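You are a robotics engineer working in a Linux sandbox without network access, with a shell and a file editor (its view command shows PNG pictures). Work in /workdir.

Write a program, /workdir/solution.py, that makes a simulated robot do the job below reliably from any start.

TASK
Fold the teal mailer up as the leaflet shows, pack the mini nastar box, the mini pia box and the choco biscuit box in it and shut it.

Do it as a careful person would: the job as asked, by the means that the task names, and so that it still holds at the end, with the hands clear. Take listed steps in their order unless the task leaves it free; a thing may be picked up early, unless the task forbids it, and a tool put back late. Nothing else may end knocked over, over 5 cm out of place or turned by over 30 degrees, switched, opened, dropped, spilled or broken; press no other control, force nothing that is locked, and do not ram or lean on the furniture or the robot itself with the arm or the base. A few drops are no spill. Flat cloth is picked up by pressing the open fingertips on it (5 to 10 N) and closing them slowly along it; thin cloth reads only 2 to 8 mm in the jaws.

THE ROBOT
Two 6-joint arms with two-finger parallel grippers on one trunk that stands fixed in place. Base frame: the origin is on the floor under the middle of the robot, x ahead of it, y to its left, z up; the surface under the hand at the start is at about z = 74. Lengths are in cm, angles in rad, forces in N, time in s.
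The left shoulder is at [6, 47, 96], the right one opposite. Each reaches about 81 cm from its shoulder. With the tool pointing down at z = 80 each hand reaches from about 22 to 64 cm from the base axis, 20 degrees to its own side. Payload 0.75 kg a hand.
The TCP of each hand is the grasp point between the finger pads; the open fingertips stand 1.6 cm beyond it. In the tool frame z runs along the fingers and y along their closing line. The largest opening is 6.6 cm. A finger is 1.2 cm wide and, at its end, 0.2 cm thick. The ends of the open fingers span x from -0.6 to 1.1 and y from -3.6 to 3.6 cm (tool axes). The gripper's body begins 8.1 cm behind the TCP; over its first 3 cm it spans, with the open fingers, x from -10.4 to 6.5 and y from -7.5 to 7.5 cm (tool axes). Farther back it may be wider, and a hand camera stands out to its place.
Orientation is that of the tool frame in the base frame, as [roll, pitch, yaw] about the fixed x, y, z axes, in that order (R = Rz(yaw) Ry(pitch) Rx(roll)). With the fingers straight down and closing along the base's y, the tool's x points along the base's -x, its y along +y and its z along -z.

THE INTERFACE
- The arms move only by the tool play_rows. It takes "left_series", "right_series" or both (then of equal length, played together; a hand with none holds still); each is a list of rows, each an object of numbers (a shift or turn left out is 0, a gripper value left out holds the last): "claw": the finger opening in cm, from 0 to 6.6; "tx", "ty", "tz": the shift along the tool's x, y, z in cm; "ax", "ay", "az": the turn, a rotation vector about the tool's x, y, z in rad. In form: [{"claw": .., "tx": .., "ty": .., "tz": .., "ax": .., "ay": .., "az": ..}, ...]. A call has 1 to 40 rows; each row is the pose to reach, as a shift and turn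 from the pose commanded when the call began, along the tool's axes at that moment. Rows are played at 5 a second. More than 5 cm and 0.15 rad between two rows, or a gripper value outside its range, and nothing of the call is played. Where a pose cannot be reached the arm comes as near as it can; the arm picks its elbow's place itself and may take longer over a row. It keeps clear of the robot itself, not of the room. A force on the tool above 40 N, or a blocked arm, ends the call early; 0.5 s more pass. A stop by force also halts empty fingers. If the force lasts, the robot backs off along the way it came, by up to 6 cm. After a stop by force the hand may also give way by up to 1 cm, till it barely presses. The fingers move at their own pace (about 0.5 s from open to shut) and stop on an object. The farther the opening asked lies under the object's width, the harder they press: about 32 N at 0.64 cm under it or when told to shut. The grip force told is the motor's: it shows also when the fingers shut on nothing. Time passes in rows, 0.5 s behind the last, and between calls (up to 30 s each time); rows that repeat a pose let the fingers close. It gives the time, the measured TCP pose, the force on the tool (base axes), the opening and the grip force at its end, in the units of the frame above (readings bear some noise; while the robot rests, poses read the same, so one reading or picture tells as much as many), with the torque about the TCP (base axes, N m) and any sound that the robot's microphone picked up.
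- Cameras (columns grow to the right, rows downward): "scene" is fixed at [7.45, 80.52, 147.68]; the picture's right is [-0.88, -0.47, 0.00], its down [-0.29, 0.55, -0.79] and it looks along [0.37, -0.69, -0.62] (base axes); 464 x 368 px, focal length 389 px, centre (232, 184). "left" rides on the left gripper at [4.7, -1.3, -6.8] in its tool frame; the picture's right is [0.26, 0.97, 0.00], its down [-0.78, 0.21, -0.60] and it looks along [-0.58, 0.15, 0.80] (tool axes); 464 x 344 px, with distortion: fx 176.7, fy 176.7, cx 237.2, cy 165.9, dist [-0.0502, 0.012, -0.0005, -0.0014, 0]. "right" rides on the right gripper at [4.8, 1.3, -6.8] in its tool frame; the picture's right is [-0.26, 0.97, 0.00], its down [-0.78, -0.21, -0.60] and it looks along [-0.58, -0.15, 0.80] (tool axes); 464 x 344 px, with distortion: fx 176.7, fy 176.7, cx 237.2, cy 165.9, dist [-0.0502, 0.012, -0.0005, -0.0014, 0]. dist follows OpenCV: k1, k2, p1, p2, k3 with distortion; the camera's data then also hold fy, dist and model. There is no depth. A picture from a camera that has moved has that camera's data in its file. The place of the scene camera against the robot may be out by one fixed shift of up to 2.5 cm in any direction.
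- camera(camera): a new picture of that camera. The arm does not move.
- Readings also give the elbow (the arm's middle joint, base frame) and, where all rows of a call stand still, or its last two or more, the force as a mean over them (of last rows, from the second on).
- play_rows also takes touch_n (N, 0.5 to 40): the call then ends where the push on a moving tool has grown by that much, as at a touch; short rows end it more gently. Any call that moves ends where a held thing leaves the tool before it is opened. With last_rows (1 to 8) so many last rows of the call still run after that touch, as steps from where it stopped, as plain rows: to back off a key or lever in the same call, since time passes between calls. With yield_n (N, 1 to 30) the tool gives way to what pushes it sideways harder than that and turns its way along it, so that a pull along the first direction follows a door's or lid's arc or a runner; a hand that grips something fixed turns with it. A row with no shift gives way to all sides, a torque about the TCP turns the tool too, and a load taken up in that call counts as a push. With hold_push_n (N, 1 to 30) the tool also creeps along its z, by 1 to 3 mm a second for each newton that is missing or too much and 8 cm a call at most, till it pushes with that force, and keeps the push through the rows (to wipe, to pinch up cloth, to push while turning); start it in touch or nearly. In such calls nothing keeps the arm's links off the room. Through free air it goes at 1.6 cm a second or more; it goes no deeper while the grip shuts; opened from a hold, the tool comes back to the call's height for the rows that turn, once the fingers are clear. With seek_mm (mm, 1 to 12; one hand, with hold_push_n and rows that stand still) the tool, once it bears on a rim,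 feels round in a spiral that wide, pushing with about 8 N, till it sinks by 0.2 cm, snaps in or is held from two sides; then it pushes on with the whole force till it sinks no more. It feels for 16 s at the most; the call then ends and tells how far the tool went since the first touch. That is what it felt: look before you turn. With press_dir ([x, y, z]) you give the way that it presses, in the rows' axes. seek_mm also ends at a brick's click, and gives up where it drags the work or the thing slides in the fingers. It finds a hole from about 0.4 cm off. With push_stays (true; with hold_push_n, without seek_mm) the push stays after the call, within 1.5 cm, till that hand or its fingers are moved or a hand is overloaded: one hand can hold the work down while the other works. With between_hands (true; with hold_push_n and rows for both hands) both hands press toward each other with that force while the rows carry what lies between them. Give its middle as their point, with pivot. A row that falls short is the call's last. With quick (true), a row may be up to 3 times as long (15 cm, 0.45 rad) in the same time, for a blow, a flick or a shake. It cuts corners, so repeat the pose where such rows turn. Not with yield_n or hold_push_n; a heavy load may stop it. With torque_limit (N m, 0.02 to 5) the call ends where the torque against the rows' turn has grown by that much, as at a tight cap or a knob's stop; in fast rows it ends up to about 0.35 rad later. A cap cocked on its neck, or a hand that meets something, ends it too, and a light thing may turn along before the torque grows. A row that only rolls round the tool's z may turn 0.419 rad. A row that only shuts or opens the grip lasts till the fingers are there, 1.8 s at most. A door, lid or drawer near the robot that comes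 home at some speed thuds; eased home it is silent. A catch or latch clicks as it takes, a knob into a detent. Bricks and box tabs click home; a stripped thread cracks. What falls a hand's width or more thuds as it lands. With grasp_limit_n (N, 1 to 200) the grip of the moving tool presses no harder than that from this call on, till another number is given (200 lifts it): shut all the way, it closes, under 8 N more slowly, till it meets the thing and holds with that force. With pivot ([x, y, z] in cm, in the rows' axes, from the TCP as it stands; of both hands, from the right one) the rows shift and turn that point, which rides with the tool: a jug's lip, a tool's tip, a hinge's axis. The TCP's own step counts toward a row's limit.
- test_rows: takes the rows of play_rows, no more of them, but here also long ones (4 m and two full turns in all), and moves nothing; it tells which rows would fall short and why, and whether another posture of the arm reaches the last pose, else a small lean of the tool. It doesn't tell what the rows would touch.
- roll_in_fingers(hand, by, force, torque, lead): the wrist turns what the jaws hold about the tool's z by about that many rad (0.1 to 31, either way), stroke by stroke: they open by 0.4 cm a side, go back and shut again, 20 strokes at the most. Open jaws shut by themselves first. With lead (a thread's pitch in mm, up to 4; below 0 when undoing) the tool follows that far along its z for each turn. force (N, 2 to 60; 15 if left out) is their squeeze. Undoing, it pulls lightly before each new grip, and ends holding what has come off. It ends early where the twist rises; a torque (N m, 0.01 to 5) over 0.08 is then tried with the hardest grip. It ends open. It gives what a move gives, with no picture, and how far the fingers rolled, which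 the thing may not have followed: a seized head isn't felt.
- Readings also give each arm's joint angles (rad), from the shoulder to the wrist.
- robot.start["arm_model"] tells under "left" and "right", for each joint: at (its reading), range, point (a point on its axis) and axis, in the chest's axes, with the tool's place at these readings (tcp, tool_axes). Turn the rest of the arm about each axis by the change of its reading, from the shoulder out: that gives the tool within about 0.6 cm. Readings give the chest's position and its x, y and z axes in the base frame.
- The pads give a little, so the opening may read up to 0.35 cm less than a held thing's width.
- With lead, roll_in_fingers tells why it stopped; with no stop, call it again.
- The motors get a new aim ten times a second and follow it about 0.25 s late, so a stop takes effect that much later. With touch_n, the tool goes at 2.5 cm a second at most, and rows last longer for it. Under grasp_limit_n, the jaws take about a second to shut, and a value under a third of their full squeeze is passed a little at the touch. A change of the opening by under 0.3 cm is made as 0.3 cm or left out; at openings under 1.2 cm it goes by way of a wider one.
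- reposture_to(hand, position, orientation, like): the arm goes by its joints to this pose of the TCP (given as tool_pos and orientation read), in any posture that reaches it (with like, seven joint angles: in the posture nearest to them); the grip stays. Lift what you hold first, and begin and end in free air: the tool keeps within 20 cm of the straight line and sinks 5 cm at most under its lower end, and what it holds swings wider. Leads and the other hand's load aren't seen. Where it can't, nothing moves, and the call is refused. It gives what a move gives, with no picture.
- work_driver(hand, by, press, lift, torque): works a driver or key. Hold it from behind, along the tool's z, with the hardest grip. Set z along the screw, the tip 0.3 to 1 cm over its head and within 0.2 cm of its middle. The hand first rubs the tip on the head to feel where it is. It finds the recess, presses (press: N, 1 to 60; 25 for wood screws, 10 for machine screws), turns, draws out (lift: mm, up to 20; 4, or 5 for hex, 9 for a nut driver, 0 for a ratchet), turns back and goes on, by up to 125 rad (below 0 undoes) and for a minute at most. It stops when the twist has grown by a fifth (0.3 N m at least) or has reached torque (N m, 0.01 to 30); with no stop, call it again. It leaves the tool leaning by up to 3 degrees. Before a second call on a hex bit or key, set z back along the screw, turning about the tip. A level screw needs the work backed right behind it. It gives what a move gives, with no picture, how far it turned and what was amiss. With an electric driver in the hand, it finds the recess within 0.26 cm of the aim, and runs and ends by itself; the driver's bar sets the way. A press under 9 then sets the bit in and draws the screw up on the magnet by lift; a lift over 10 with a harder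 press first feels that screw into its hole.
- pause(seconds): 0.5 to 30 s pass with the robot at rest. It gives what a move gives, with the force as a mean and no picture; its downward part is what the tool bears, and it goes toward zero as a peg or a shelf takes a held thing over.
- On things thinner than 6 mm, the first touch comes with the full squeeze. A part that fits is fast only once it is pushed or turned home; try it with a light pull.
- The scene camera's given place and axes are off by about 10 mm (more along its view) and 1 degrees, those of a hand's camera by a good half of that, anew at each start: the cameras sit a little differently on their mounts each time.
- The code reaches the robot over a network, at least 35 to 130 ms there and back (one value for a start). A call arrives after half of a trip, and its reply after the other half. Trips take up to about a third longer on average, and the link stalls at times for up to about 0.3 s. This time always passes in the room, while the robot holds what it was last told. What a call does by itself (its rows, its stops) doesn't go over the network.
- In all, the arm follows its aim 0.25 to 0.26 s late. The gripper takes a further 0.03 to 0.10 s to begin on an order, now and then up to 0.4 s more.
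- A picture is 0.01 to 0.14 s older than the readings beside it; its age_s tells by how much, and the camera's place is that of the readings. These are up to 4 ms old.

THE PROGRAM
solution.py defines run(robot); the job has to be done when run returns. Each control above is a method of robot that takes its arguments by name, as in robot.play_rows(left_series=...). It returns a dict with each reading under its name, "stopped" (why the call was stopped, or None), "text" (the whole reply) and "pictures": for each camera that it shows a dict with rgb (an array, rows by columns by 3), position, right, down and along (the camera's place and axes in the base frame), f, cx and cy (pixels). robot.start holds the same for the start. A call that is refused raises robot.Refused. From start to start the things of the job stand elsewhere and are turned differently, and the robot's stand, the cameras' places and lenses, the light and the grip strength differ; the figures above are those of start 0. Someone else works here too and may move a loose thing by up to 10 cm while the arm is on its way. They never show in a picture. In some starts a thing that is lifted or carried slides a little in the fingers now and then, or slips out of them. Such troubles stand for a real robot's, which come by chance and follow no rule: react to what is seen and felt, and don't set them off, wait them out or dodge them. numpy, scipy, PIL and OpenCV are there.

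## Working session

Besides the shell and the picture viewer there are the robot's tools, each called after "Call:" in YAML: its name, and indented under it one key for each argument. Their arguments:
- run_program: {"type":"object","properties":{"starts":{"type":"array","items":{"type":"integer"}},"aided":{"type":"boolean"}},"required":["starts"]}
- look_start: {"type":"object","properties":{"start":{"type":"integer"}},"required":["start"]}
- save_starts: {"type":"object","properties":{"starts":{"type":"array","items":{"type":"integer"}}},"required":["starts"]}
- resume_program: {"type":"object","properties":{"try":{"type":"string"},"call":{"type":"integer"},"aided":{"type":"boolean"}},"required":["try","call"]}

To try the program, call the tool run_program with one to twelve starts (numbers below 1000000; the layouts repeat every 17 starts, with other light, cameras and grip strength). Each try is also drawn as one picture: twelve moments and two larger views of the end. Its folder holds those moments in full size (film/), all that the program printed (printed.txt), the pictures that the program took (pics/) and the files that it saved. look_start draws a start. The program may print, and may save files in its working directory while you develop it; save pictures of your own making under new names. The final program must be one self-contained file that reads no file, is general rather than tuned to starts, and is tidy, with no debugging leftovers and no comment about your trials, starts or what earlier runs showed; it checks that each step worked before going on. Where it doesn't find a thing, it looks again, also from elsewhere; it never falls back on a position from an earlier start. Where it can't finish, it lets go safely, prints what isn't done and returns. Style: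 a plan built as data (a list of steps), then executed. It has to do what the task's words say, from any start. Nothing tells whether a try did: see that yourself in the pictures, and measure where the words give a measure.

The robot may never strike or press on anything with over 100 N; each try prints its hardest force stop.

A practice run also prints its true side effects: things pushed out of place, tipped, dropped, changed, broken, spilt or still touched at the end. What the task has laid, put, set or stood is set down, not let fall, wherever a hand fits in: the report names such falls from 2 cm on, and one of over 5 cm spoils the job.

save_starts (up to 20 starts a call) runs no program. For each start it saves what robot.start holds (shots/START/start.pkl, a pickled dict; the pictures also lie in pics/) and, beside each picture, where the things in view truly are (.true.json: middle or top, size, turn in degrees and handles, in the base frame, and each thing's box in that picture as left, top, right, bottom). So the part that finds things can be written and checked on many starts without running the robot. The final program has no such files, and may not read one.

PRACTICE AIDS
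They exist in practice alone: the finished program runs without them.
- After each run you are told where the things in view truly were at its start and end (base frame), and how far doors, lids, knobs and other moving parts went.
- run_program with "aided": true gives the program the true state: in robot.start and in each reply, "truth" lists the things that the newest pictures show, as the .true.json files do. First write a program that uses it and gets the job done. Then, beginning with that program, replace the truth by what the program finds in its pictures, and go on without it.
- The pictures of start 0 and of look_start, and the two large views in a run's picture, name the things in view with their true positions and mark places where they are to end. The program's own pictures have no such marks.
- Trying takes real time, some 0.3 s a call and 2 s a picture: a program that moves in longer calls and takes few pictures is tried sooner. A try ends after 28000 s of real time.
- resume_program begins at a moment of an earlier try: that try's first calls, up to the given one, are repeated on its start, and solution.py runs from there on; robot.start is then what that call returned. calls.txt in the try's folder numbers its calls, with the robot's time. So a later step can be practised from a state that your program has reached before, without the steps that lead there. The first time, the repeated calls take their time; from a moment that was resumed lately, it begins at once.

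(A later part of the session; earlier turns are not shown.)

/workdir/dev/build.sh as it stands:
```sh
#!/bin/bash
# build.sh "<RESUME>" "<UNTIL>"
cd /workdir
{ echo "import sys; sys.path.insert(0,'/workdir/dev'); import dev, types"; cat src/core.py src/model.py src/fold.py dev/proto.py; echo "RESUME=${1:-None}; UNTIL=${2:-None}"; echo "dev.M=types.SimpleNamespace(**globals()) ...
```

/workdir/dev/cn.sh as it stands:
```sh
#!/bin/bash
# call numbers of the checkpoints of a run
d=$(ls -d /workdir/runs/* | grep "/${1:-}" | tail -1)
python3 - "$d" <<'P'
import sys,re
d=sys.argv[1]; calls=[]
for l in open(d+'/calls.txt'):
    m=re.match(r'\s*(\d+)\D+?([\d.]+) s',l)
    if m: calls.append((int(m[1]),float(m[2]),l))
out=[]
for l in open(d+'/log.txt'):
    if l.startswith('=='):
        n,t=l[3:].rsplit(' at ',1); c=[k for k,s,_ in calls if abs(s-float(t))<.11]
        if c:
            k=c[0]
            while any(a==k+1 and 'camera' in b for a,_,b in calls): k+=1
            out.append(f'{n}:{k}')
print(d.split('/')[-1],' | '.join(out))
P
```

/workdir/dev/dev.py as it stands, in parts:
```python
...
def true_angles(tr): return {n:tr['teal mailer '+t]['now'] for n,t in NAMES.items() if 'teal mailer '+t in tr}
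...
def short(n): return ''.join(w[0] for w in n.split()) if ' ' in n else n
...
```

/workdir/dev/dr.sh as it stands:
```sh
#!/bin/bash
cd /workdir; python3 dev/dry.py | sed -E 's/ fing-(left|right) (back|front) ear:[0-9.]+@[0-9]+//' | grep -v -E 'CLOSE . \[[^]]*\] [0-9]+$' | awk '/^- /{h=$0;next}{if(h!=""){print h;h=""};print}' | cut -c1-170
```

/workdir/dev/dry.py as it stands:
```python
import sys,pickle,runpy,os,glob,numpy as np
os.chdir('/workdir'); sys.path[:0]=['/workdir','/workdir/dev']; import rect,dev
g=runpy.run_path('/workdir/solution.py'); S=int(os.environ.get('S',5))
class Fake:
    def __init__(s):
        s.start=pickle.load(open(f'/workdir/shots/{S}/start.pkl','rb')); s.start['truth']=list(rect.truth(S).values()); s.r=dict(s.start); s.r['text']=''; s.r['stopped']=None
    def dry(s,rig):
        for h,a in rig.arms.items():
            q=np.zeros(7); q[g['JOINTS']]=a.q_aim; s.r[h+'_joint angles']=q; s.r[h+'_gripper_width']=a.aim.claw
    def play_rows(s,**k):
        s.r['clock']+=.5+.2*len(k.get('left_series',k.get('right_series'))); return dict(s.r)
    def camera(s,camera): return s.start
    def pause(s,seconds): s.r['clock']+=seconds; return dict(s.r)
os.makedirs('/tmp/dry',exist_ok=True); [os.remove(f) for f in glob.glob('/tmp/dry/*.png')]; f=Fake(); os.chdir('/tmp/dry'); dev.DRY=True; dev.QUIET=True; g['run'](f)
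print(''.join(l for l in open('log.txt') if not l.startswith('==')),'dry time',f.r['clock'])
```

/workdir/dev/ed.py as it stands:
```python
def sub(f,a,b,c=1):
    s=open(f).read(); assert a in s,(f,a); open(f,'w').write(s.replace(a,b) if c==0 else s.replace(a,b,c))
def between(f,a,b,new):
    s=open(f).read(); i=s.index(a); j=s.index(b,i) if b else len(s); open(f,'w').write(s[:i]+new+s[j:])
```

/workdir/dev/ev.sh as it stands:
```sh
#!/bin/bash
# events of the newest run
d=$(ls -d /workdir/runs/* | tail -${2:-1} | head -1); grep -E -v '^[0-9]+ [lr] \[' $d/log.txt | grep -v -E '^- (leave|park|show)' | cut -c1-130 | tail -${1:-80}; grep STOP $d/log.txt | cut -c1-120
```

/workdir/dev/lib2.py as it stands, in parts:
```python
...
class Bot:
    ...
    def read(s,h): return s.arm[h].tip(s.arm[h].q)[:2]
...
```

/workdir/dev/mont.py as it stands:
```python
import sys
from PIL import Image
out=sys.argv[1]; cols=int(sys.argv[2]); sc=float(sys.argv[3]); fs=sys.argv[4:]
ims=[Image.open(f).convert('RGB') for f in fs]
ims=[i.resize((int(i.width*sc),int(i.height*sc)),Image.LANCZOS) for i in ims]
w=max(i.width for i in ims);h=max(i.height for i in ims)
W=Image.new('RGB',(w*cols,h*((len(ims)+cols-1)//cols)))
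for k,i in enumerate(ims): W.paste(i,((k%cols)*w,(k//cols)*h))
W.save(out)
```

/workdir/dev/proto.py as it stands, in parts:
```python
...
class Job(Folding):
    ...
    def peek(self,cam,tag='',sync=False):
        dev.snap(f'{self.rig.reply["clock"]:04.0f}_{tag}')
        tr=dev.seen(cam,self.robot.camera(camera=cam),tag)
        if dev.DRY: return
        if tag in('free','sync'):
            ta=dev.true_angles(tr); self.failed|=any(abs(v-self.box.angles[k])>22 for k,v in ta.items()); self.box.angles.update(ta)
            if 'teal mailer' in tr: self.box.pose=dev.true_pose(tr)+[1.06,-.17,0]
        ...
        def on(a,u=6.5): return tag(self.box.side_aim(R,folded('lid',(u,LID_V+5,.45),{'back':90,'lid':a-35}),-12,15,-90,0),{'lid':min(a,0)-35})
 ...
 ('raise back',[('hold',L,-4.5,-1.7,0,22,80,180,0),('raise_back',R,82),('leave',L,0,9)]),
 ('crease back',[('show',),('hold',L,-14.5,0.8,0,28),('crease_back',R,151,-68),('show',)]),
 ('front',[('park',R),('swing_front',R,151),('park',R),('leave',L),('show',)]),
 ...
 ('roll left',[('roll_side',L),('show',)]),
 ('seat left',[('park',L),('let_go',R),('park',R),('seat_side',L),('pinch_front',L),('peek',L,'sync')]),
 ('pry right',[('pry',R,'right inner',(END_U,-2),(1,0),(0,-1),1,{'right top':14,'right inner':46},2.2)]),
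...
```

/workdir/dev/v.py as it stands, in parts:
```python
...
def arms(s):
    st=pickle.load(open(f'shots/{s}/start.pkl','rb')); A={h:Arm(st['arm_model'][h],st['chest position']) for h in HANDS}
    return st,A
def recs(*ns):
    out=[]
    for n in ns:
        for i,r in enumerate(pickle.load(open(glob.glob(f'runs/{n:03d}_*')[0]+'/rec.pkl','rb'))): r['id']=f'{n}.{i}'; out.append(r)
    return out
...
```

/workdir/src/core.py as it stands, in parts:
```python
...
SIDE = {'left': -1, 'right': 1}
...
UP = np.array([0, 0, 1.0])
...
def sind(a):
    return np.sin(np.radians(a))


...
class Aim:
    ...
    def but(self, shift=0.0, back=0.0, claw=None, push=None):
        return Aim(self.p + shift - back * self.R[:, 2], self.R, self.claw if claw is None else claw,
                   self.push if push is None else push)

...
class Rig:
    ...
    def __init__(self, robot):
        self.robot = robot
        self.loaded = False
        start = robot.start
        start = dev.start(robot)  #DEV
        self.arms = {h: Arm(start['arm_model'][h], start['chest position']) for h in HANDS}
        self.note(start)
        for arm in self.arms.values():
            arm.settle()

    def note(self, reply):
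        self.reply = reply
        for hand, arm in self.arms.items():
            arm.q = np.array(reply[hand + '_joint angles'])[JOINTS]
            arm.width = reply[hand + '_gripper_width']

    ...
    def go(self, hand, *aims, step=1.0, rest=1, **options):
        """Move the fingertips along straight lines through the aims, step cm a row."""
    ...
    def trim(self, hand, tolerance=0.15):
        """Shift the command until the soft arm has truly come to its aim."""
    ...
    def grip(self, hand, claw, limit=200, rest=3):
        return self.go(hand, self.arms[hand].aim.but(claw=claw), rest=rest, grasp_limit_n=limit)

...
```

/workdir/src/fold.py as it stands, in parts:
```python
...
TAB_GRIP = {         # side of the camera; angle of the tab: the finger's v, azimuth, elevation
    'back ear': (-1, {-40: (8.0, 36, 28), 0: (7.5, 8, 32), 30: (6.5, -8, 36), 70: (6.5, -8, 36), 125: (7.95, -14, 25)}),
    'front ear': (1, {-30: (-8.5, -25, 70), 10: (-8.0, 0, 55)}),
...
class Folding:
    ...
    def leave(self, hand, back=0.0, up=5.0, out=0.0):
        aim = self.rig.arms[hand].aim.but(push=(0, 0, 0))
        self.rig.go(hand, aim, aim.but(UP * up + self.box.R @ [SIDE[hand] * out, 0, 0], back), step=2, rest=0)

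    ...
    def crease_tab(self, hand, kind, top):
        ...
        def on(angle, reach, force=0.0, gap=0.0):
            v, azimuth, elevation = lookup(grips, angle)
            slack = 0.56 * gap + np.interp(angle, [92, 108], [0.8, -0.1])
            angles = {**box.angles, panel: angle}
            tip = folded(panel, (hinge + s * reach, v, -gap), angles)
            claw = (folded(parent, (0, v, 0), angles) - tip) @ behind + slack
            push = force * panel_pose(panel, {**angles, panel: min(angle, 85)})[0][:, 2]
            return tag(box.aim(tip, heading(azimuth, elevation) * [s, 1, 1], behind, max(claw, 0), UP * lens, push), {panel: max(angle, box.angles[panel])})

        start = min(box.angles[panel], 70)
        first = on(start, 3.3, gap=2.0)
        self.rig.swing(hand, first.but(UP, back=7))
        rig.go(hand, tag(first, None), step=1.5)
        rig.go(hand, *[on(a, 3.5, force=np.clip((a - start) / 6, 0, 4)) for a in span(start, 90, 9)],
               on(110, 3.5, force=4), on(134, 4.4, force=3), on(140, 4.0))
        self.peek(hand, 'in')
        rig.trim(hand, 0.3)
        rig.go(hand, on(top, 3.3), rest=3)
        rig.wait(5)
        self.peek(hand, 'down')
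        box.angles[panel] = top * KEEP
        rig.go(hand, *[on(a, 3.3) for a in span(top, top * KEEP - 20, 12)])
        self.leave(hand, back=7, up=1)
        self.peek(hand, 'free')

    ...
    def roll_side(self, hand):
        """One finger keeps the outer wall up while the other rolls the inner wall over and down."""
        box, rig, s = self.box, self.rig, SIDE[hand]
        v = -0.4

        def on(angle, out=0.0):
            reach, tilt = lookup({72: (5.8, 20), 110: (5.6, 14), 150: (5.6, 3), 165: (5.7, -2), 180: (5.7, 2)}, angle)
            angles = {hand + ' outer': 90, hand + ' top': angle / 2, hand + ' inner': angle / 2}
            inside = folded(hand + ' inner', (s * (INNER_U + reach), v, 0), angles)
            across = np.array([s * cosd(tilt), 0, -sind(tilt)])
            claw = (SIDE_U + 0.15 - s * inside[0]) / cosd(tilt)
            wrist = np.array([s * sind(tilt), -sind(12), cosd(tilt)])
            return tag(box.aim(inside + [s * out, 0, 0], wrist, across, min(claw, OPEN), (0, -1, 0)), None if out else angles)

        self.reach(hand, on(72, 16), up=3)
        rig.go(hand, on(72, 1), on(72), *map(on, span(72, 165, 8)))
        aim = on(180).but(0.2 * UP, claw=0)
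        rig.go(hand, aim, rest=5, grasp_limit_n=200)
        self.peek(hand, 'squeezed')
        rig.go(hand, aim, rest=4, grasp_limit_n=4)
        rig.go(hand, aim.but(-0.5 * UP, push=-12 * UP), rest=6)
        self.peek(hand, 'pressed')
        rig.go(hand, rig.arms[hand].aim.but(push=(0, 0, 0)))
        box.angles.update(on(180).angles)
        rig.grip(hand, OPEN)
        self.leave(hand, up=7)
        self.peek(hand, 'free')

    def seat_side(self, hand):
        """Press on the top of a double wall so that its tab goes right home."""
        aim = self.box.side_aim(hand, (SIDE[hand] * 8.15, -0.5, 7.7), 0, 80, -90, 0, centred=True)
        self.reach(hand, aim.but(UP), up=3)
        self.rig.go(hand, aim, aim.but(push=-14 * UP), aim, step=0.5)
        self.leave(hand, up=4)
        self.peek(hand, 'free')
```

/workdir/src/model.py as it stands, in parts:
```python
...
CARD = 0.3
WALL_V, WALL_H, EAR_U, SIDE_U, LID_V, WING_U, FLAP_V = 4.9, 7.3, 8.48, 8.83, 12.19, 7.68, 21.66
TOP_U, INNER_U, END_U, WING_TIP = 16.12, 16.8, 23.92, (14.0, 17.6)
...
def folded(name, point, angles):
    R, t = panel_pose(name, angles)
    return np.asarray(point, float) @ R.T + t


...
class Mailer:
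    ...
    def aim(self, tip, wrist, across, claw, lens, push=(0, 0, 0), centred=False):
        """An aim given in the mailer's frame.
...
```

Call:
resume_program:
  try: "033_start5"
  call: 76
  aided: true

```text
start 5: the program ran to its end; ended at 385 s after 102 calls; force stops 0; side effects: post box front is still touched; picture: runs/038_start5/film.png
truly, at the start (base frame, cm): teal mailer middle [34.9, 5.8, 74.1], turned -82.0 degrees; mini nastar box middle [22.4, 25.3, 74.8], turned 104.0 degrees; teal mailer inside top [35.2, 5.9, 74.3], turned -82.0 degrees; mini pia box middle [34.4, -26.7, 74.8], turned 109.0 degrees; choco biscuit box middle [61.8, -10.9, 74.8], turned -160.0 degrees; teal mailer left back ear middle [41.6, 17.5, 74.1], turned to 0.0 degrees (shut 90.0, open 0.0); teal mailer left outer wall middle [33.1, 18.2, 74.1], turned to -0.0 degrees (shut 90.0, open 0.0); teal mailer left wall top middle [32.5, 22.1, 74.1], turned to 0.0 degrees (shut 90.0, open 0.0); teal mailer back wall middle [43.3, 7.0, 74.1], turned to -0.0 degrees (shut 90.0, open 0.0); teal mailer left inner wall middle [32.0, 26.0, 74.1], turned to 0.0 degrees (shut 90.0, open 0.0); teal mailer left lid wing middle [50.0, 18.4, 74.1], turned to 0.0 degrees (shut 90.0, open 0.0); teal mailer left front ear middle [25.0, 15.1, 74.1], turned to -0.0 degrees (shut 90.0, open 0.0); teal mailer right wall top middle [37.2, -10.5, 74.1], turned to 0.0 degrees (shut 90.0, open 0.0); teal mailer right inner wall middle [37.8, -14.4, 74.1], turned to 0.0 degrees (shut 90.0, open 0.0); teal mailer right outer wall middle [36.6, -6.6, 74.1], turned to -0.0 degrees (shut 90.0, open 0.0); teal mailer right front ear middle [28.1, -5.9, 74.1], turned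 to -0.0 degrees (shut 90.0, open 0.0)
truly, at the end (base frame, cm): teal mailer middle [37.9, -0.8, 74.2], turned -92.0 degrees; mini nastar box middle [22.4, 25.3, 74.8], turned 104.0 degrees; teal mailer inside top [38.3, -0.8, 74.3], turned -92.0 degrees; mini pia box middle [28.9, -42.5, 74.8], turned 90.0 degrees; choco biscuit box middle [53.1, -35.9, 74.8], turned -160.0 degrees; teal mailer right front ear middle [34.9, -9.1, 77.6], turned to 94.2 degrees (shut 90.0, open 0.0); teal mailer front wall middle [33.0, -0.7, 77.8], turned to 90.5 degrees (shut 90.0, open 0.0); teal mailer right back ear middle [41.1, -9.1, 78.0], turned to 97.6 degrees (shut 90.0, open 0.0); teal mailer left front ear middle [35.5, 7.5, 77.6], turned to 95.3 degrees (shut 90.0, open 0.0); teal mailer right outer wall middle [37.5, -13.3, 74.2], turned to 0.3 degrees (shut 90.0, open 0.0); teal mailer left back ear middle [41.8, 8.3, 78.0], turned to 69.6 degrees (shut 90.0, open 0.0); teal mailer back wall middle [43.5, -1.0, 77.8], turned to 79.1 degrees (shut 90.0, open 0.0); teal mailer left wall top middle [38.4, 15.6, 74.2], turned to 0.8 degrees (shut 90.0, open 0.0); teal mailer left outer wall middle [38.3, 11.7, 74.2], turned to 0.2 degrees (shut 90.0, open 0.0); teal mailer left inner wall middle [38.6, 19.5, 74.2], turned to -0.0 degrees (shut 90.0, open 0.0); teal mailer left lid wing middle [47.9, 9.2, 84.5], turned to 0.0 degrees (shut 90.0, open 0.0)
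truly, parts that move: teal mailer left back ear turns from 90 (shut) to 0 (open) degrees: 0 at the start, -37.6 to 120.9 on the way, 69.6 at the end; teal mailer left outer wall turns from 90 (shut) to 0 (open) degrees: -0 at the start, -0.1 to 0.4 on the way, 0.2 at the end; teal mailer left wall top turns from 90 (shut) to 0 (open) degrees: 0 at the start, 0 to 0.8 on the way, 0.8 at the end; teal mailer back wall turns from 90 (shut) to 0 (open) degrees: -0 at the start, -0 to 93.3 on the way, 79.1 at the end; teal mailer left inner wall turns from 90 (shut) to 0 (open) degrees: 0 at the start, 0 to 0 on the way, -0 at the end; teal mailer left lid wing turns from 90 (shut) to 0 (open) degrees: 0 at the start, 0 to 0.1 on the way, 0 at the end; teal mailer left front ear turns from 90 (shut) to 0 (open) degrees: -0 at the start, -27.8 to 164.3 on the way, 95.3 at the end; teal mailer right wall top turns from 90 (shut) to 0 (open) degrees: 0 at the start, 0 to 0.9 on the way, 0.8 at the end
```

```bash
cd /workdir; dev/ev.sh 90
```

```text
== crease back at 179.7
  see s sync back=43 front=51 rbe=14 [ 37.2  -0.1 -87.7] 
- hold left -14.5 0.8 0 28
- crease_back right 151 -68
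  see r held back=43 rbe=14 [ 37.2  -0.1 -87.8] 
   dwell [-0.42 -0.52 -0.09]
  see r over lbe=-38 lid=-67 rbe=-38 [ 36.9  -0.1 -88.7] 
  see r free lbe=-17 rbe=-16 [ 36.9  -0.1 -88.7] 
  see s sync lbe=-17 rbe=-16 [ 36.9  -0.1 -88.7] 
== front at 226.5
- swing_front right 151
  see r under back=84 front=47 lbe=-17 [ 36.9  -0.1 -88.7] 
   dwell [ 0.13 -0.22 -0.36]
  see r up back=83 front=149 lbe=-17 lfe=-28 lid=-33 rbe=-16 rfe=-28 [ 37.1  -0.1 -88. ] 
  see r free back=83 front=88 lbe=-17 lfe=-13 lid=-33 rfe=-13 [ 37.1  -0.1 -88. ] 
  see s sync back=83 front=88 lbe=-17 lfe=-13 lid=-33 [ 37.2  -0.1 -88.1] 
== right ears at 258.8
- pinch_front left
- peek left sync
  see l sync back=83 front=89 lbe=-17 lfe=-13 lid=-33 rfe=-13 [ 37.2  -0.1 -88. ] 
- crease_tab right back ear 158
  see r in back=85 front=90 lbe=-17 lfe=-13 lid=-35 rbe=146 rfe=-13 [ 37.1  -0.1 -88.1] 
  see r down back=84 front=90 lbe=-17 lfe=-13 lid=-35 rbe=168 rfe=-13 rw=2 [ 37.1  -0.1 -88.1] 
  see r free back=83 front=90 lbe=-17 lfe=-13 rbe=98 rfe=-13 rw=1 [ 37.1  -0.1 -88.1] 
- crease_tab right front ear 158
  see r in back=83 front=90 lbe=-17 lfe=-13 rbe=98 rfe=145 [ 37.2  -0.  -87.8] 
  see r down back=82 front=90 lbe=-17 lfe=-13 rbe=98 rfe=160 [ 37.2  -0.  -87.3] 
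  see r free back=82 front=90 lbe=-17 lfe=-13 rbe=98 rfe=94 rw=1 [ 37.2  -0.  -87.2] 
- let_go left
== left ears at 320.8
- pinch_front right
- crease_tab left back ear 158
  see l in back=83 front=90 lbe=115 lfe=-13 rbe=98 rfe=94 [ 37.7  -0.6 -91.7] tilt 1
  see l down back=91 front=91 lbe=119 lfe=-13 rbe=98 rfe=94 [ 38.  -1. -94.] 
  see l free back=80 front=92 lbe=70 lfe=-13 rbe=98 rfe=94 [ 37.9  -1.  -93.2] 
- crease_tab left front ear 158
  see l in back=80 front=91 lbe=70 lfe=143 rbe=98 rfe=94 [ 38.  -1. -93.] 
  see l down back=79 front=91 lbe=70 lfe=164 rbe=98 rfe=94 [ 37.9  -0.8 -92. ] 
  see l free back=79 front=90 lbe=70 lfe=95 rbe=98 rfe=94 [ 37.9  -0.8 -91.9] 
  see s sync back=79 front=90 lbe=70 lfe=95 rbe=98 rfe=94 [ 37.9  -0.8 -91.9] 
== end at 384.4
```

```bash
cd /workdir; grep -A16 'pinch_front right' runs/038_start5/log.txt | cut -c1-130; grep -A9 'crease_tab right back' runs/038_start5/log.txt | cut -c1-130; ls runs/038_start5/pics | tail -22 | grep png | tr '\n' ' '; ls runs/038_start5/film
```

```text
- pinch_front right
329 r [3.5 -4.9 11.1] e -0.22 -0.06 -0.21 F 6 -5 1 w 4.12 
330 r [3.5 -4.9 5.1] e -0.28 -0.11 -0.10 F -2 1 3 w 4.12 
332 r [3.5 -4.9 5.1] e -0.25 -0.14 -0.14 F -0 -0 4 w 0.2 
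334 r [3.5 -4.9 5.1] e -0.18 -0.11 -0.16 F -2 3 18 w 0.2 
- crease_tab left back ear 158
336 l [-16.7 10.3 7.1] e 0.24 -0.18 -0.11 F -4 -9 4 w 0.0 
338 l [-11.0 8.3 2.5] e 0.24 -0.14 -0.15 F -4 -6 5 w 0.0 
343 l [-5.9 4.0 3.5] e -1.39 1.05 -0.67 F -10 -5 3 w 2.77 
  see l in back=83 front=90 lbe=115 lfe=-13 rbe=98 rfe=94 [ 37.7  -0.6 -91.7] tilt 1
344 l [-4.9 3.1 4.0] e -2.20 2.07 -0.91 F -6 7 -9 w 2.79 
345 l [-3.9 2.1 4.3] e -2.66 2.89 -0.86 F -8 7 -7 w 2.83 
346 l [-3.3 1.3 4.4] e -3.20 3.62 -0.87 F -10 9 -7 w 2.84 
349 l [-5.7 4.6 3.3] e -1.14 1.13 -0.41 F -9 -5 4 w 1.46 
  see l down back=91 front=91 lbe=119 lfe=-13 rbe=98 rfe=94 [ 38.  -1. -94.] 
357 l [-9.9 4.0 2.2] e 0.15 -0.02 -0.13 F -1 -2 -5 w 4.14 
358 l [-15.5 3.2 7.2] e 0.19 0.02 0.07 F 3 3 -6 w 4.14 
- crease_tab right back ear 158
268 r [16.7 10.2 7.1] e -0.03 -0.07 -0.29 F 3 -10 3 w 0.0 
270 r [11.0 8.2 2.6] e -0.26 0.07 -0.23 F 4 -8 5 w 0.0 
275 r [5.9 3.9 3.5] e 0.19 0.30 -0.23 F 5 -6 4 w 2.77 
  see r in back=85 front=90 lbe=-17 lfe=-13 lid=-35 rbe=146 rfe=-13 [ 37.1  -0.1 -88.1] 
276 r [5.7 3.7 3.7] e 0.38 0.39 -0.36 F -2 7 -7 w 2.77 
277 r [5.5 3.6 3.8] e 0.57 0.54 -0.55 F 1 5 -8 w 2.77 
278 r [5.3 3.4 4.0] e 0.65 0.67 -0.54 F 0 6 -7 w 2.79 
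280 r [5.7 4.6 3.3] e 0.28 0.48 -0.07 F 5 -7 5 w 1.44 
  see r down back=84 front=90 lbe=-17 lfe=-13 lid=-35 rbe=168 rfe=-13 rw=2 [ 37.1  -0.1 -88.1] 
171_right.png 175_right.png 179_right.png 182_right.png 195_left.png 202_left.png 205_left.png 210_left.png 213_left.png 216_left.png 217_scene.png 00_176s.png
01_180s.png
02_205s.png
03_216s.png
04_239s.png
05_253s.png
06_275s.png
07_290s.png
08_328s.png
09_345s.png
10_385s.png
11_385s.png
```

```bash
cd /workdir; d=runs/038_start5; python3 dev/mont.py m.png 2 1 $d/film/09_345s.png $d/film/06_275s.png $d/pics/202_left.png $d/pics/205_left.png
```

```text
(no output)
```

View /workdir/m.png

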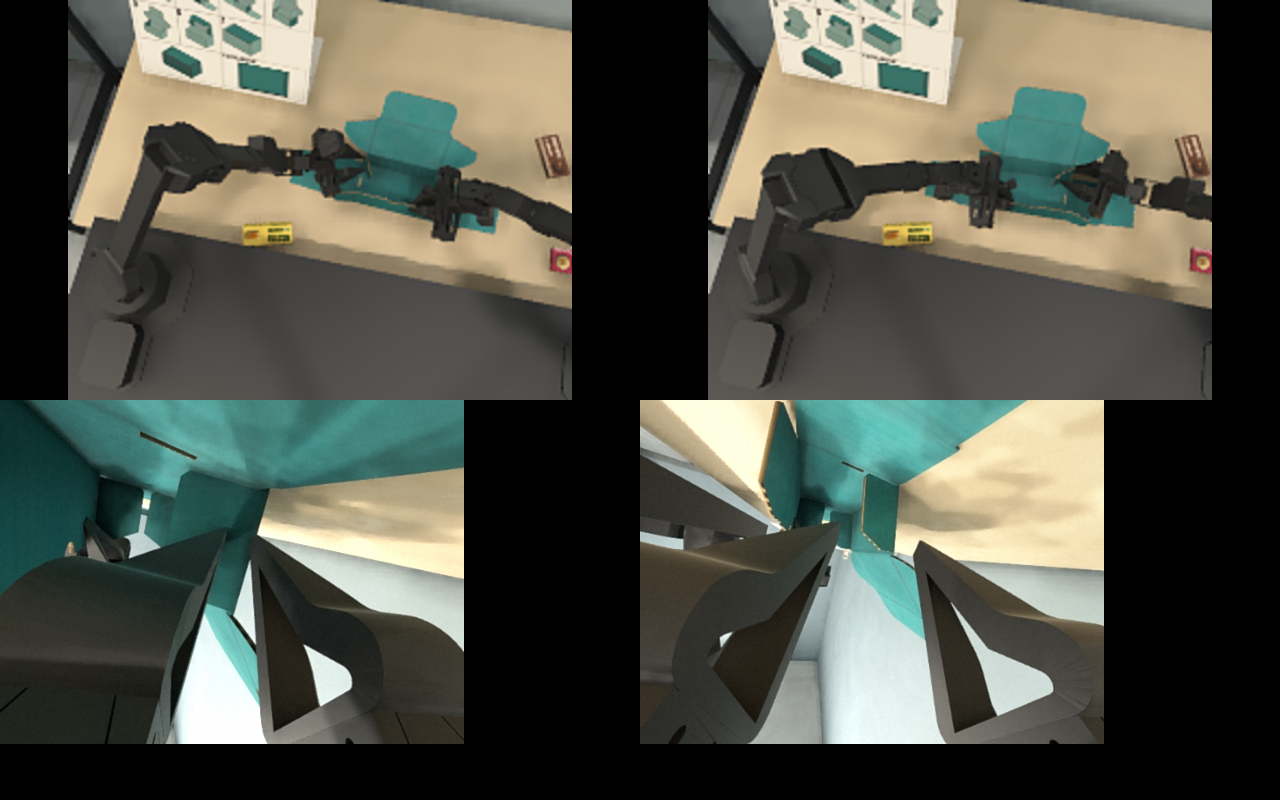

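```bash
cd /workdir; python3 - <<'E'
exec(open('dev/ed.py').read())
sub('src/fold.py',"{-40: (8.0, 36, 28), 0: (7.5, 8, 32), 30: (6.5, -8, 36), 70: (6.5, -8, 36), 125: (7.95, -14, 25)}","{-40: (8.0, 36, 28), 0: (7.5, 12, 32), 90: (7.5, 12, 30), 134: (7.95, -3, 25)}")
sub('src/fold.py',"np.interp(angle, [92, 108], [0.8, -0.1])","np.interp(angle, [98, 110], [0.9, 0])")
sub('src/fold.py',"on(110, 3.5, force=4), on(134","on(98, 3.5, force=4), on(110, 3.5, force=4), on(134")
sub('src/fold.py',"        rig.trim(hand, 0.3)\n","")
sub('dev/proto.py',"('crease_back',R,151,-68)","('crease_back',R,156,-68)")
E
dev/build.sh None None; dev/dr.sh | grep -A3 'back ear 158'; dev/build.sh "('033_start5','crease back')" "'test'"
```

```text
- crease_tab right back ear 158
   CLOSE r [5.6 3.5 3.2] 22 fing-right wing:0.8@20 body-right top:1.0@18 table:1.0@20 body-right wing:1.0@20 body-right outer:0.9@20
   CLOSE r [5.5 4.2 3.2] 4 body-right wing:1.0@0 fing-right wing:0.7@0 body-right outer:0.9@0
   CLOSE r [9.2 3.7 2.5] 9 fing-right wing:0.7@0 body-right outer:0.9@0 body-right top:0.9@0 body-right inner:1.0@2
--
- crease_tab left back ear 158
   CLOSE l [-5.6  3.5  3.2] 22 fing-left wing:0.7@20 table:1.0@20 body-left wing:0.8@20 body-left outer:0.9@20
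   CLOSE l [-5.5  4.2  3.2] 4 body-left wing:0.8@0 fing-left wing:0.8@0 body-left outer:0.9@0
   CLOSE l [-9.2  3.7  2.5] 9 fing-left wing:0.7@0 body-left outer:0.9@0 body-left top:1.0@2
```

Call:
resume_program:
  try: "033_start5"
  call: 76
  aided: true

```text
start 5: the program ran to its end; ended at 570 s after 186 calls; force stops 0; side effects: post box front is still touched; post box right inner is still touched; post box left roll is still touched; picture: runs/039_start5/film.png
truly, at the start (base frame, cm): teal mailer middle [34.9, 5.8, 74.1], turned -82.0 degrees; mini nastar box middle [22.4, 25.3, 74.8], turned 104.0 degrees; teal mailer inside top [35.2, 5.9, 74.3], turned -82.0 degrees; mini pia box middle [34.4, -26.7, 74.8], turned 109.0 degrees; choco biscuit box middle [61.8, -10.9, 74.8], turned -160.0 degrees; teal mailer left back ear middle [41.6, 17.5, 74.1], turned to 0.0 degrees (shut 90.0, open 0.0); teal mailer left outer wall middle [33.1, 18.2, 74.1], turned to -0.0 degrees (shut 90.0, open 0.0); teal mailer left wall top middle [32.5, 22.1, 74.1], turned to 0.0 degrees (shut 90.0, open 0.0); teal mailer back wall middle [43.3, 7.0, 74.1], turned to -0.0 degrees (shut 90.0, open 0.0); teal mailer left inner wall middle [32.0, 26.0, 74.1], turned to 0.0 degrees (shut 90.0, open 0.0); teal mailer left lid wing middle [50.0, 18.4, 74.1], turned to 0.0 degrees (shut 90.0, open 0.0); teal mailer left front ear middle [25.0, 15.1, 74.1], turned to -0.0 degrees (shut 90.0, open 0.0); teal mailer right wall top middle [37.2, -10.5, 74.1], turned to 0.0 degrees (shut 90.0, open 0.0); teal mailer right inner wall middle [37.8, -14.4, 74.1], turned to 0.0 degrees (shut 90.0, open 0.0); teal mailer right outer wall middle [36.6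, -6.6, 74.1], turned to -0.0 degrees (shut 90.0, open 0.0); teal mailer right front ear middle [28.1, -5.9, 74.1], turned to -0.0 degrees (shut 90.0, open 0.0)
truly, at the end (base frame, cm): teal mailer middle [37.5, 0.1, 74.2], turned -86.0 degrees; mini nastar box middle [22.4, 25.3, 74.8], turned 104.0 degrees; teal mailer inside top [37.9, 0.1, 74.3], turned -86.0 degrees; mini pia box middle [28.9, -42.5, 74.8], turned 90.0 degrees; choco biscuit box middle [53.1, -35.9, 74.8], turned -160.0 degrees; teal mailer right inner wall middle [38.1, -8.9, 81.5], turned to 79.3 degrees (shut 90.0, open 0.0); teal mailer right wall top middle [38.4, -12.5, 80.8], turned to 34.9 degrees (shut 90.0, open 0.0); teal mailer front wall middle [32.6, -0.3, 77.8], turned to 90.2 degrees (shut 90.0, open 0.0); teal mailer left wall top middle [36.9, 8.6, 81.5], turned to 84.3 degrees (shut 90.0, open 0.0); teal mailer left inner wall middle [36.9, 8.2, 78.0], turned to 95.1 degrees (shut 90.0, open 0.0); teal mailer right front ear middle [35.4, -8.6, 77.6], turned to 88.8 degrees (shut 90.0, open 0.0); teal mailer left outer wall middle [36.9, 8.9, 77.8], turned to 89.6 degrees (shut 90.0, open 0.0); teal mailer right outer wall middle [38.3, -10.6, 77.3], turned to 58.8 degrees (shut 90.0, open 0.0); teal mailer right lid wing middle [45.9, -9.7, 85.2], turned to 1.2 degrees (shut 90.0, open 0.0); teal mailer left back ear middle [39.7, 8.8, 77.7], turned to 89.4 degrees (shut 90.0, open 0.0); teal mailer back wall middle [42.5, 0.4, 77.8], turned to 88.8 degrees (shut 90.0, open 0.0)
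truly, parts that move: teal mailer left back ear turns from 90 (shut) to 0 (open) degrees: 0 at the start, -64 to 160.6 on the way, 89.4 at the end; teal mailer left outer wall turns from 90 (shut) to 0 (open) degrees: -0 at the start, -0.1 to 90.4 on the way, 89.6 at the end; teal mailer left wall top turns from 90 (shut) to 0 (open) degrees: 0 at the start, 0 to 88.2 on the way, 84.3 at the end; teal mailer back wall turns from 90 (shut) to 0 (open) degrees: -0 at the start, -0 to 158.7 on the way, 88.8 at the end; teal mailer left inner wall turns from 90 (shut) to 0 (open) degrees: 0 at the start, 0 to 109.5 on the way, 95.1 at the end; teal mailer left lid wing turns from 90 (shut) to 0 (open) degrees: 0 at the start, 0 to 4.9 on the way, 1.3 at the end; teal mailer left front ear turns from 90 (shut) to 0 (open) degrees: -0 at the start, -27.8 to 162.8 on the way, 89.6 at the end; teal mailer right wall top turns from 90 (shut) to 0 (open) degrees: 0 at the start, 0 to 60.9 on the way, 34.9 at the end
```

```bash
cd /workdir; dev/ev.sh 90; dev/cn.sh
```

```text
== crease back at 179.7
  see s sync back=43 front=51 rbe=14 [ 37.2  -0.1 -87.7] 
- hold left -14.5 0.8 0 28
- crease_back right 156 -68
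  see r held back=42 rbe=14 [ 37.2  -0.1 -87.9] 
   dwell [-0.4  -0.57 -0.57]
  see r over back=159 lid=-68 rbe=-64 [ 37.   -0.1 -88.3] 
  see r free lbe=-30 rbe=-30 rt=1 [ 37.   -0.1 -88.3] 
  see s sync lbe=-30 rbe=-30 rt=1 [ 37.   -0.1 -88.3] 
== front at 226.8
- swing_front right 151
  see r under back=87 front=47 lbe=-30 rt=1 [ 37.   -0.1 -88.3] 
   dwell [ 0.11 -0.18 -0.34]
  see r up back=87 front=148 lbe=-30 lfe=-28 lid=-36 rbe=-30 rfe=-28 [ 37.3  -0.1 -87.4] 
  see r free back=87 front=88 lbe=-30 lfe=-13 lid=-36 rfe=-13 [ 37.3  -0.1 -87.4] 
  see s sync back=87 front=88 lbe=-30 lfe=-13 lid=-36 [ 37.4  -0.1 -87.6] 
== right ears at 259.0
- pinch_front left
- peek left sync
  see l sync back=86 front=90 lbe=-30 lfe=-13 lid=-36 rfe=-13 [ 37.2  -0.1 -87.7] 
- crease_tab right back ear 158
  see r in back=87 front=90 lbe=-30 lfe=-13 lid=-35 rbe=142 rfe=-13 rw=3 [ 37.2  -0.1 -87.8] tilt 1
  see r down back=83 front=90 lbe=-30 lfe=-13 lid=-34 rbe=163 rfe=-13 rw=4 [ 37.1  -0.1 -88. ] tilt 1
  see r free back=84 front=90 lbe=-30 lfe=-13 rbe=93 rfe=-13 rw=1 [ 37.1  -0.1 -88. ] 
- crease_tab right front ear 158
  see r in back=84 front=90 lbe=-30 lfe=-13 rbe=93 rfe=145 rw=1 [ 37.2  -0.1 -87.6] 
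  see r down back=83 front=90 lbe=-30 lfe=-13 rbe=93 rfe=161 [ 37.3  -0.  -86.8] 
  see r free back=83 front=90 lbe=-30 lfe=-13 rbe=93 rfe=94 rw=1 [ 37.3  -0.  -86.8] 
- let_go left
== left ears at 318.3
- pinch_front right
- crease_tab left back ear 158
  see l in back=83 front=90 lbe=141 lfe=-13 lw=4 lid=-34 rbe=93 rfe=94 [ 37.2  -0.1 -87.2] tilt 1
  see l down back=83 front=89 lbe=161 lfe=-13 lw=5 lid=-34 rbe=93 rfe=94 [ 37.2  -0.1 -87.1] 
  see l free back=82 front=89 lbe=95 lfe=-13 lw=1 rbe=93 rfe=94 [ 37.2  -0.1 -87.1] 
- crease_tab left front ear 158
  see l in back=82 front=90 lbe=95 lfe=141 lw=1 rbe=93 rfe=94 [ 37.2  -0.1 -87.3] 
  see l down back=82 front=90 lbe=94 lfe=163 rbe=93 rfe=94 [ 37.4  -0.3 -88.8] 
  see l free back=82 front=90 lbe=94 lfe=94 rbe=93 rfe=94 [ 37.4  -0.3 -88.8] 
  see s sync back=82 front=90 lbe=94 lfe=94 rbe=93 rfe=94 [ 37.4  -0.3 -88.8] 
== pry left at 378.5
- pry left left inner (-23.92, -2) (-1, 0) (0, -1) 1 {'left top': 14, 'left inner': 46} 2.2
  see l pried back=82 front=90 lbe=94 lfe=94 li=40 lo=6 lt=13 lw=1 rbe=93 rfe=94 [ 37.5  -0.5 -88.9] 
  see l free back=82 front=90 lbe=94 lfe=94 li=19 lt=3 rbe=93 rfe=94 [ 37.5  -0.4 -88.9] 
== raise left at 402.3
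- raise_side left
  see l under back=82 front=90 lbe=94 lfe=94 li=20 lo=33 lt=4 lw=1 rbe=93 rfe=94 [ 37.5  -0.4 -88.8] 
  see l up back=82 front=90 lbe=94 lfe=94 li=19 lo=90 lt=2 rbe=93 rfe=94 [ 37.6  -0.5 -89.2] 
  see l free back=82 front=90 lbe=94 lfe=94 li=19 lt=2 lid=-35 rbe=93 rfe=94 [ 37.6  -0.5 -89.1] 
== roll left at 429.8
- roll_side left
  see l squeezed back=82 front=90 lbe=90 lfe=90 li=110 lo=90 lt=71 lw=1 rbe=93 rfe=94 [ 37.6  -0.5 -89.1] 
    ['heard: click']
  see l pressed back=88 front=90 lbe=89 lfe=89 li=99 lo=90 lt=81 lw=1 rbe=93 rfe=94 [ 37.6  -0.4 -89. ] 
  see l free back=88 front=90 lbe=89 lfe=89 li=99 lo=90 lt=80 lw=1 rbe=93 rfe=94 [ 37.5  -0.4 -88.1] 
  see s sync back=88 front=90 lfe=89 li=99 lo=90 lt=80 lw=1 lid=-34 rbe=93 rfe=94 [ 37.5  -0.4 -88.1] 
== seat left at 453.0
- let_go right
- seat_side left
  see l free back=88 front=90 li=95 lo=90 lt=84 lw=1 lid=-34 rw=1 [ 37.3  -0.2 -87.2] 
- pinch_front left
- peek left sync
  see l sync back=88 front=90 li=95 lo=90 lt=84 lw=1 lid=-34 rbe=93 rfe=94 rw=1 [ 37.3  -0.1 -87.2] 
== pry right at 493.4
- pry right right inner (23.92, -2) (1, 0) (0, -1) 1 {'right top': 14, 'right inner': 46} 2.2
  see r pried back=89 front=90 li=95 lo=90 lt=84 rbe=93 rfe=94 ri=41 ro=5 rt=13 rw=1 [ 37.5   0.1 -86.2] 
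  see r free back=89 front=90 li=95 lo=90 lt=84 lw=1 lid=-35 rfe=94 ri=20 rt=3 [ 37.5   0.1 -86.2] 
== raise right at 517.3
- raise_side right
  see r under back=89 front=90 lbe=90 li=95 lo=90 lt=84 rbe=93 rfe=94 ri=21 ro=34 rt=6 [ 37.5   0.1 -86.2] 
  see r up back=89 front=90 lbe=90 li=95 lo=90 lt=84 rbe=93 rfe=94 ri=20 ro=90 rt=3 [ 37.6   0.2 -85.2] 
  see r free back=89 front=90 li=95 lo=90 lt=84 lw=1 lid=-35 rbe=93 rfe=94 ri=20 rt=3 [ 37.6   0.2 -85.2] 
== roll right at 544.3
- roll_side right
    ['stopped in row 29 (right hand): the held thing left the tool; the commanded pose is now the measured one']
  see r squeezed back=89 front=90 li=95 lo=90 lt=84 rbe=90 rfe=90 ri=122 ro=90 rt=57 rw=1 [ 37.6   0.2 -85.3] 
  see r pressed back=89 front=90 li=95 lo=90 lt=84 rbe=90 rfe=90 ri=119 ro=90 rt=61 rw=1 [ 37.6   0.1 -85.3] 
  see r free front=90 lbe=89 li=95 lo=90 lt=84 rbe=90 rfe=89 ri=79 ro=59 rt=35 rw=1 [ 37.5   0.1 -86. ] 
  see s sync back=89 front=90 lbe=89 li=95 lo=90 lt=84 rfe=89 ri=79 ro=59 rt=35 rw=1 [ 37.5   0.1 -86. ] 
== end at 569.4
556 r [7.8 -0.4 2.1] e -0.05 0.30 0.48 F 1 -1 1 w 2.36 STOP stopped in row 29 (right hand): the held thing left the tool
039_start5 crease back:77 | front:99 | right ears:118 | left ears:146 | pry left:172 | raise left:181 | roll left:195 | seat left:208 | pry right:224 | raise right:233 | roll right:247 | end:262
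```

```bash
cd /workdir; cat > dev/a8.py <<'E'
exec(open('/workdir/dev/v.py').read())
for r in recs(*map(int,sys.argv[1:])):
    if r['tag'] in('squeezed','pressed','down') or (r['tag']=='free' and last in('pressed',)):
        a=dev.true_angles(r['truth']); h=r['cam']
        if h+' top' in a and h+' inner' in a and a[h+' top']>20:
            t,i,o=a[h+' top'],a[h+' inner'],a.get(h+' outer',90); P=folded(h+' inner',(SIDE[h]*END_U,0,.15),{h+' outer':o,h+' top':t,h+' inner':i})
            print(r['id'],r['tag'],h,o,t,i,'foot',P,'w',r['w'][h],{dev.short(k):v for k,v in a.items() if k in('back','front',h+' back ear',h+' front ear')})
    last=r['tag']
E
python3 dev/a8.py 34 35 36 39; grep -A14 'roll_side' runs/039_start5/log.txt | grep -v see | cut -c1-100
```

```text
34.25 down left 90.4 90.1 73.3 foot [-6.11  0.    0.6 ] w 2.0 {'front': 88.1, 'back': 82.9, 'lbe': 93.8}
34.26 squeezed left 90.1 90.7 72.9 foot [-6.14  0.    0.6 ] w 2.0 {'front': 88.1, 'back': 83.0, 'lbe': 92.9}
34.27 pressed left 89.6 91.2 72.9 foot [-6.2  0.   0.6] w 2.12 {'front': 88.0, 'back': 83.0, 'lbe': 91.0}
34.28 free left 51.4 53.2 41.6 foot [-7.29  0.   10.47] w 6.57 {'front': 88.1, 'back': 83.0, 'lbe': 87.6}
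35.21 down left 90.3 98.3 62.7 foot [-5.84  0.    0.59] w 2.57 {'front': 87.4, 'back': 87.2, 'lfe': 93.5, 'lbe': 93.4}
35.22 squeezed left 89.2 93.7 70.0 foot [-6.16  0.    0.6 ] w 2.32 {'front': 87.4, 'back': 87.1, 'lfe': 89.3, 'lbe': 89.3}
35.23 squeezed left 89.2 91.5 73.1 foot [-6.27  0.    0.59] w 2.23 {'front': 87.5, 'back': 87.1, 'lfe': 89.3, 'lbe': 89.3}
35.24 squeezed left 89.2 90.1 75.1 foot [-6.34  0.    0.59] w 2.18 {'front': 87.5, 'back': 87.1, 'lfe': 89.3, 'lbe': 89.3}
35.25 squeezed left 90.0 70.0 110.1 foot [-8.2   0.    0.55] w 0.85 {'front': 87.4, 'back': 87.1, 'lfe': 89.5, 'lbe': 89.5}
35.26 pressed left 90.0 70.1 110.0 foot [-8.2   0.    0.55] w 0.85 {'front': 87.4, 'back': 87.1, 'lfe': 89.5, 'lbe': 89.5}
35.27 free left 51.5 52.5 62.2 foot [-6.29  0.    8.21] w 6.61 {'front': 87.4, 'lfe': 89.2, 'lbe': 89.1}
36.0 down left 90.4 98.5 62.2 foot [-5.8  0.   0.6] w 2.59 {'front': 87.4, 'back': 87.1, 'lfe': 93.9, 'lbe': 93.9}
36.1 squeezed left 89.9 71.3 108.8 foot [-8.2   0.    0.54] w 0.83 {'front': 87.4, 'back': 87.1, 'lfe': 89.5, 'lbe': 89.5}
36.2 squeezed left 89.9 72.0 108.1 foot [-8.2   0.    0.53] w 0.88 {'front': 87.4, 'back': 87.1, 'lfe': 89.5, 'lbe': 89.5}
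36.3 squeezed left 89.8 74.9 105.3 foot [-8.2  0.   0.5] w 0.94 {'front': 87.4, 'back': 87.1, 'lfe': 89.5, 'lbe': 89.5}
36.4 pressed left 89.7 80.5 99.8 foot [-8.2   0.    0.44] w 0.95 {'front': 87.4, 'back': 87.2, 'lfe': 89.4, 'lbe': 89.4}
36.5 free left 89.7 80.2 99.1 foot [-8.07  0.    0.44] w 6.61 {'front': 87.8, 'lfe': 89.4, 'lbe': 89.4}
39.28 squeezed left 90.0 70.6 109.5 foot [-8.2   0.    0.55] w 0.83 {'front': 89.9, 'back': 82.1, 'lfe': 89.5, 'lbe': 89.5}
39.29 pressed left 89.7 81.0 99.3 foot [-8.2   0.    0.43] w 0.94 {'front': 89.9, 'back': 88.2, 'lfe': 89.4, 'lbe': 89.4}
39.30 free left 89.7 80.3 99.0 foot [-8.07  0.    0.44] w 6.57 {'front': 89.9, 'back': 88.4, 'lfe': 89.4, 'lbe': 89.4}
39.39 squeezed right 90.4 57.4 122.1 foot [8.19 0.   0.68] w 0.81 {'front': 90.2, 'back': 88.7, 'rfe': 89.9, 'rbe': 89.9}
39.40 pressed right 90.3 60.7 118.9 foot [8.18 0.   0.65] w 0.94 {'front': 90.2, 'back': 88.8, 'rfe': 90.0, 'rbe': 90.0}
39.41 free right 58.8 34.9 79.3 foot [5.5  0.   7.93] w 6.55 {'front': 90.2, 'rfe': 88.8, 'rbe': 89.6}
- roll_side left
434 l [-22.0 -0.4 11.8] e 0.15 0.05 0.05 F -2 -0 -4 w 6.61 
435 l [-22.0 -0.4 8.8] e 0.07 -0.05 -0.17 F 1 0 3 w 6.61 
442 l [-7.8 -0.4 2.1] e -0.04 0.43 0.35 F -8 -4 7 w 2.36 
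444 l [-8.5 -0.4 1.9] e -0.04 0.50 0.59 F 4 3 3 w 0.83 
445 l [-8.5 -0.4 1.9] e -0.04 0.50 0.59 F 5 3 3 w 0.92 
448 l [-8.5 -0.4 1.4] e -0.13 -0.08 -0.89 F 7 4 7 w 0.94 
    ['heard: click']
450 l [-8.5 -0.4 1.4] e -0.16 -0.27 -0.95 F 4 0 1 w 0.94 
451 l [-8.5 -0.4 1.4] e -0.55 -0.04 -0.96 F 1 0 -1 w 6.57 
453 l [-8.5 -0.4 8.4] e -0.22 0.21 -0.52 F 0 1 -4 w 6.57 
- show
--
- roll_side right
548 r [22.0 -0.4 11.8] e -0.17 -0.22 -0.10 F 2 -1 -4 w 6.59 
549 r [22.0 -0.4 8.8] e -0.28 -0.13 -0.04 F 1 2 4 w 6.59 
556 r [7.8 -0.4 2.1] e -0.05 0.30 0.48 F 1 -1 1 w 2.36 STOP stopped in row 29 (right hand): the held
    ['stopped in row 29 (right hand): the held thing left the tool; the commanded pose is now the me
557 l [-3.3 -5.1 5.1] e -0.21 0.27 -0.13 F -1 1 20 w 0.2 
558 r [7.8 -0.4 2.1] e 0.02 0.23 0.42 F 7 -4 6 w 2.36 
560 r [8.5 -0.4 1.9] e -0.02 0.27 0.22 F -6 5 0 w 0.81 
562 r [8.5 -0.4 1.9] e -0.08 0.26 0.20 F -6 6 0 w 0.94 
564 r [8.5 -0.4 1.4] e -0.04 -0.11 -0.73 F -7 5 8 w 0.94 
566 r [8.5 -0.4 1.4] e -0.01 -0.30 -0.76 F -6 4 -1 w 0.92 
568 r [8.5 -0.4 1.4] e 0.12 -0.31 -0.76 F -4 3 -1 w 6.57 
569 r [8.5 -0.4 8.4] e 0.20 -0.12 -0.39 F -1 -0 -4 w 6.55 
```

```bash
cd /workdir; python3 - <<'E'
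exec(open('dev/ed.py').read())
sub('src/core.py',"        self.reply = reply\n","        self.reply = reply\n        self.clicks += 'click' in reply.get('text', '')\n")
sub('src/core.py',"        self.loaded = False\n","        self.loaded = False\n        self.clicks = 0\n")
sub('src/fold.py',"{72: (5.8, 20), 110: (5.6, 14), 150: (5.6, 3), 165: (5.7, -2), 180: (5.7, 2)}","{72: (4.3, 20), 110: (4.9, 14), 150: (5.7, 3), 165: (6.0, -2), 180: (5.8, 2)}")
between('src/fold.py',"        rig.go(hand, aim, rest=4, grasp_limit_n=4)","    def seat_side",'''        for squeeze in (4, 9, 14):
            rig.go(hand, aim, rest=4, grasp_limit_n=squeeze)
            rig.go(hand, aim.but(-0.5 * UP, push=-(4 + 2 * squeeze) * UP), rest=4)
            self.peek(hand, 'pressed')
            if rig.clicks > clicks:
                break
            rig.go(hand, rig.arms[hand].aim.but(push=(0, 0, 0)), grasp_limit_n=3)
        rig.go(hand, rig.arms[hand].aim.but(push=(0, 0, 0)))
        box.angles.update(on(180).angles)
        rig.grip(hand, 3)
        self.leave(hand, up=8.5)
        top = box.aim((s * 8.15, v, WALL_H + CARD), (0, -sind(5), 1), (s, 0, 0), 0, (0, -1, 0), centred=True)
        rig.go(hand, top.but(1.5 * UP), rest=3)
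        rig.go(hand, top, top.but(push=-24 * UP), rest=3)
        self.peek(hand, 'pressed')
        self.leave(hand, up=5)
        self.peek(hand, 'free')

''')
between('src/fold.py',"    def seat_side",None,"")
sub('src/fold.py',"        v = -0.4\n","        v, clicks = -0.4, rig.clicks\n")
sub('dev/proto.py',"('seat_side',L),","")
E
dev/build.sh "('039_start5','roll right')" "'test'"
```

```text
(no output)
```

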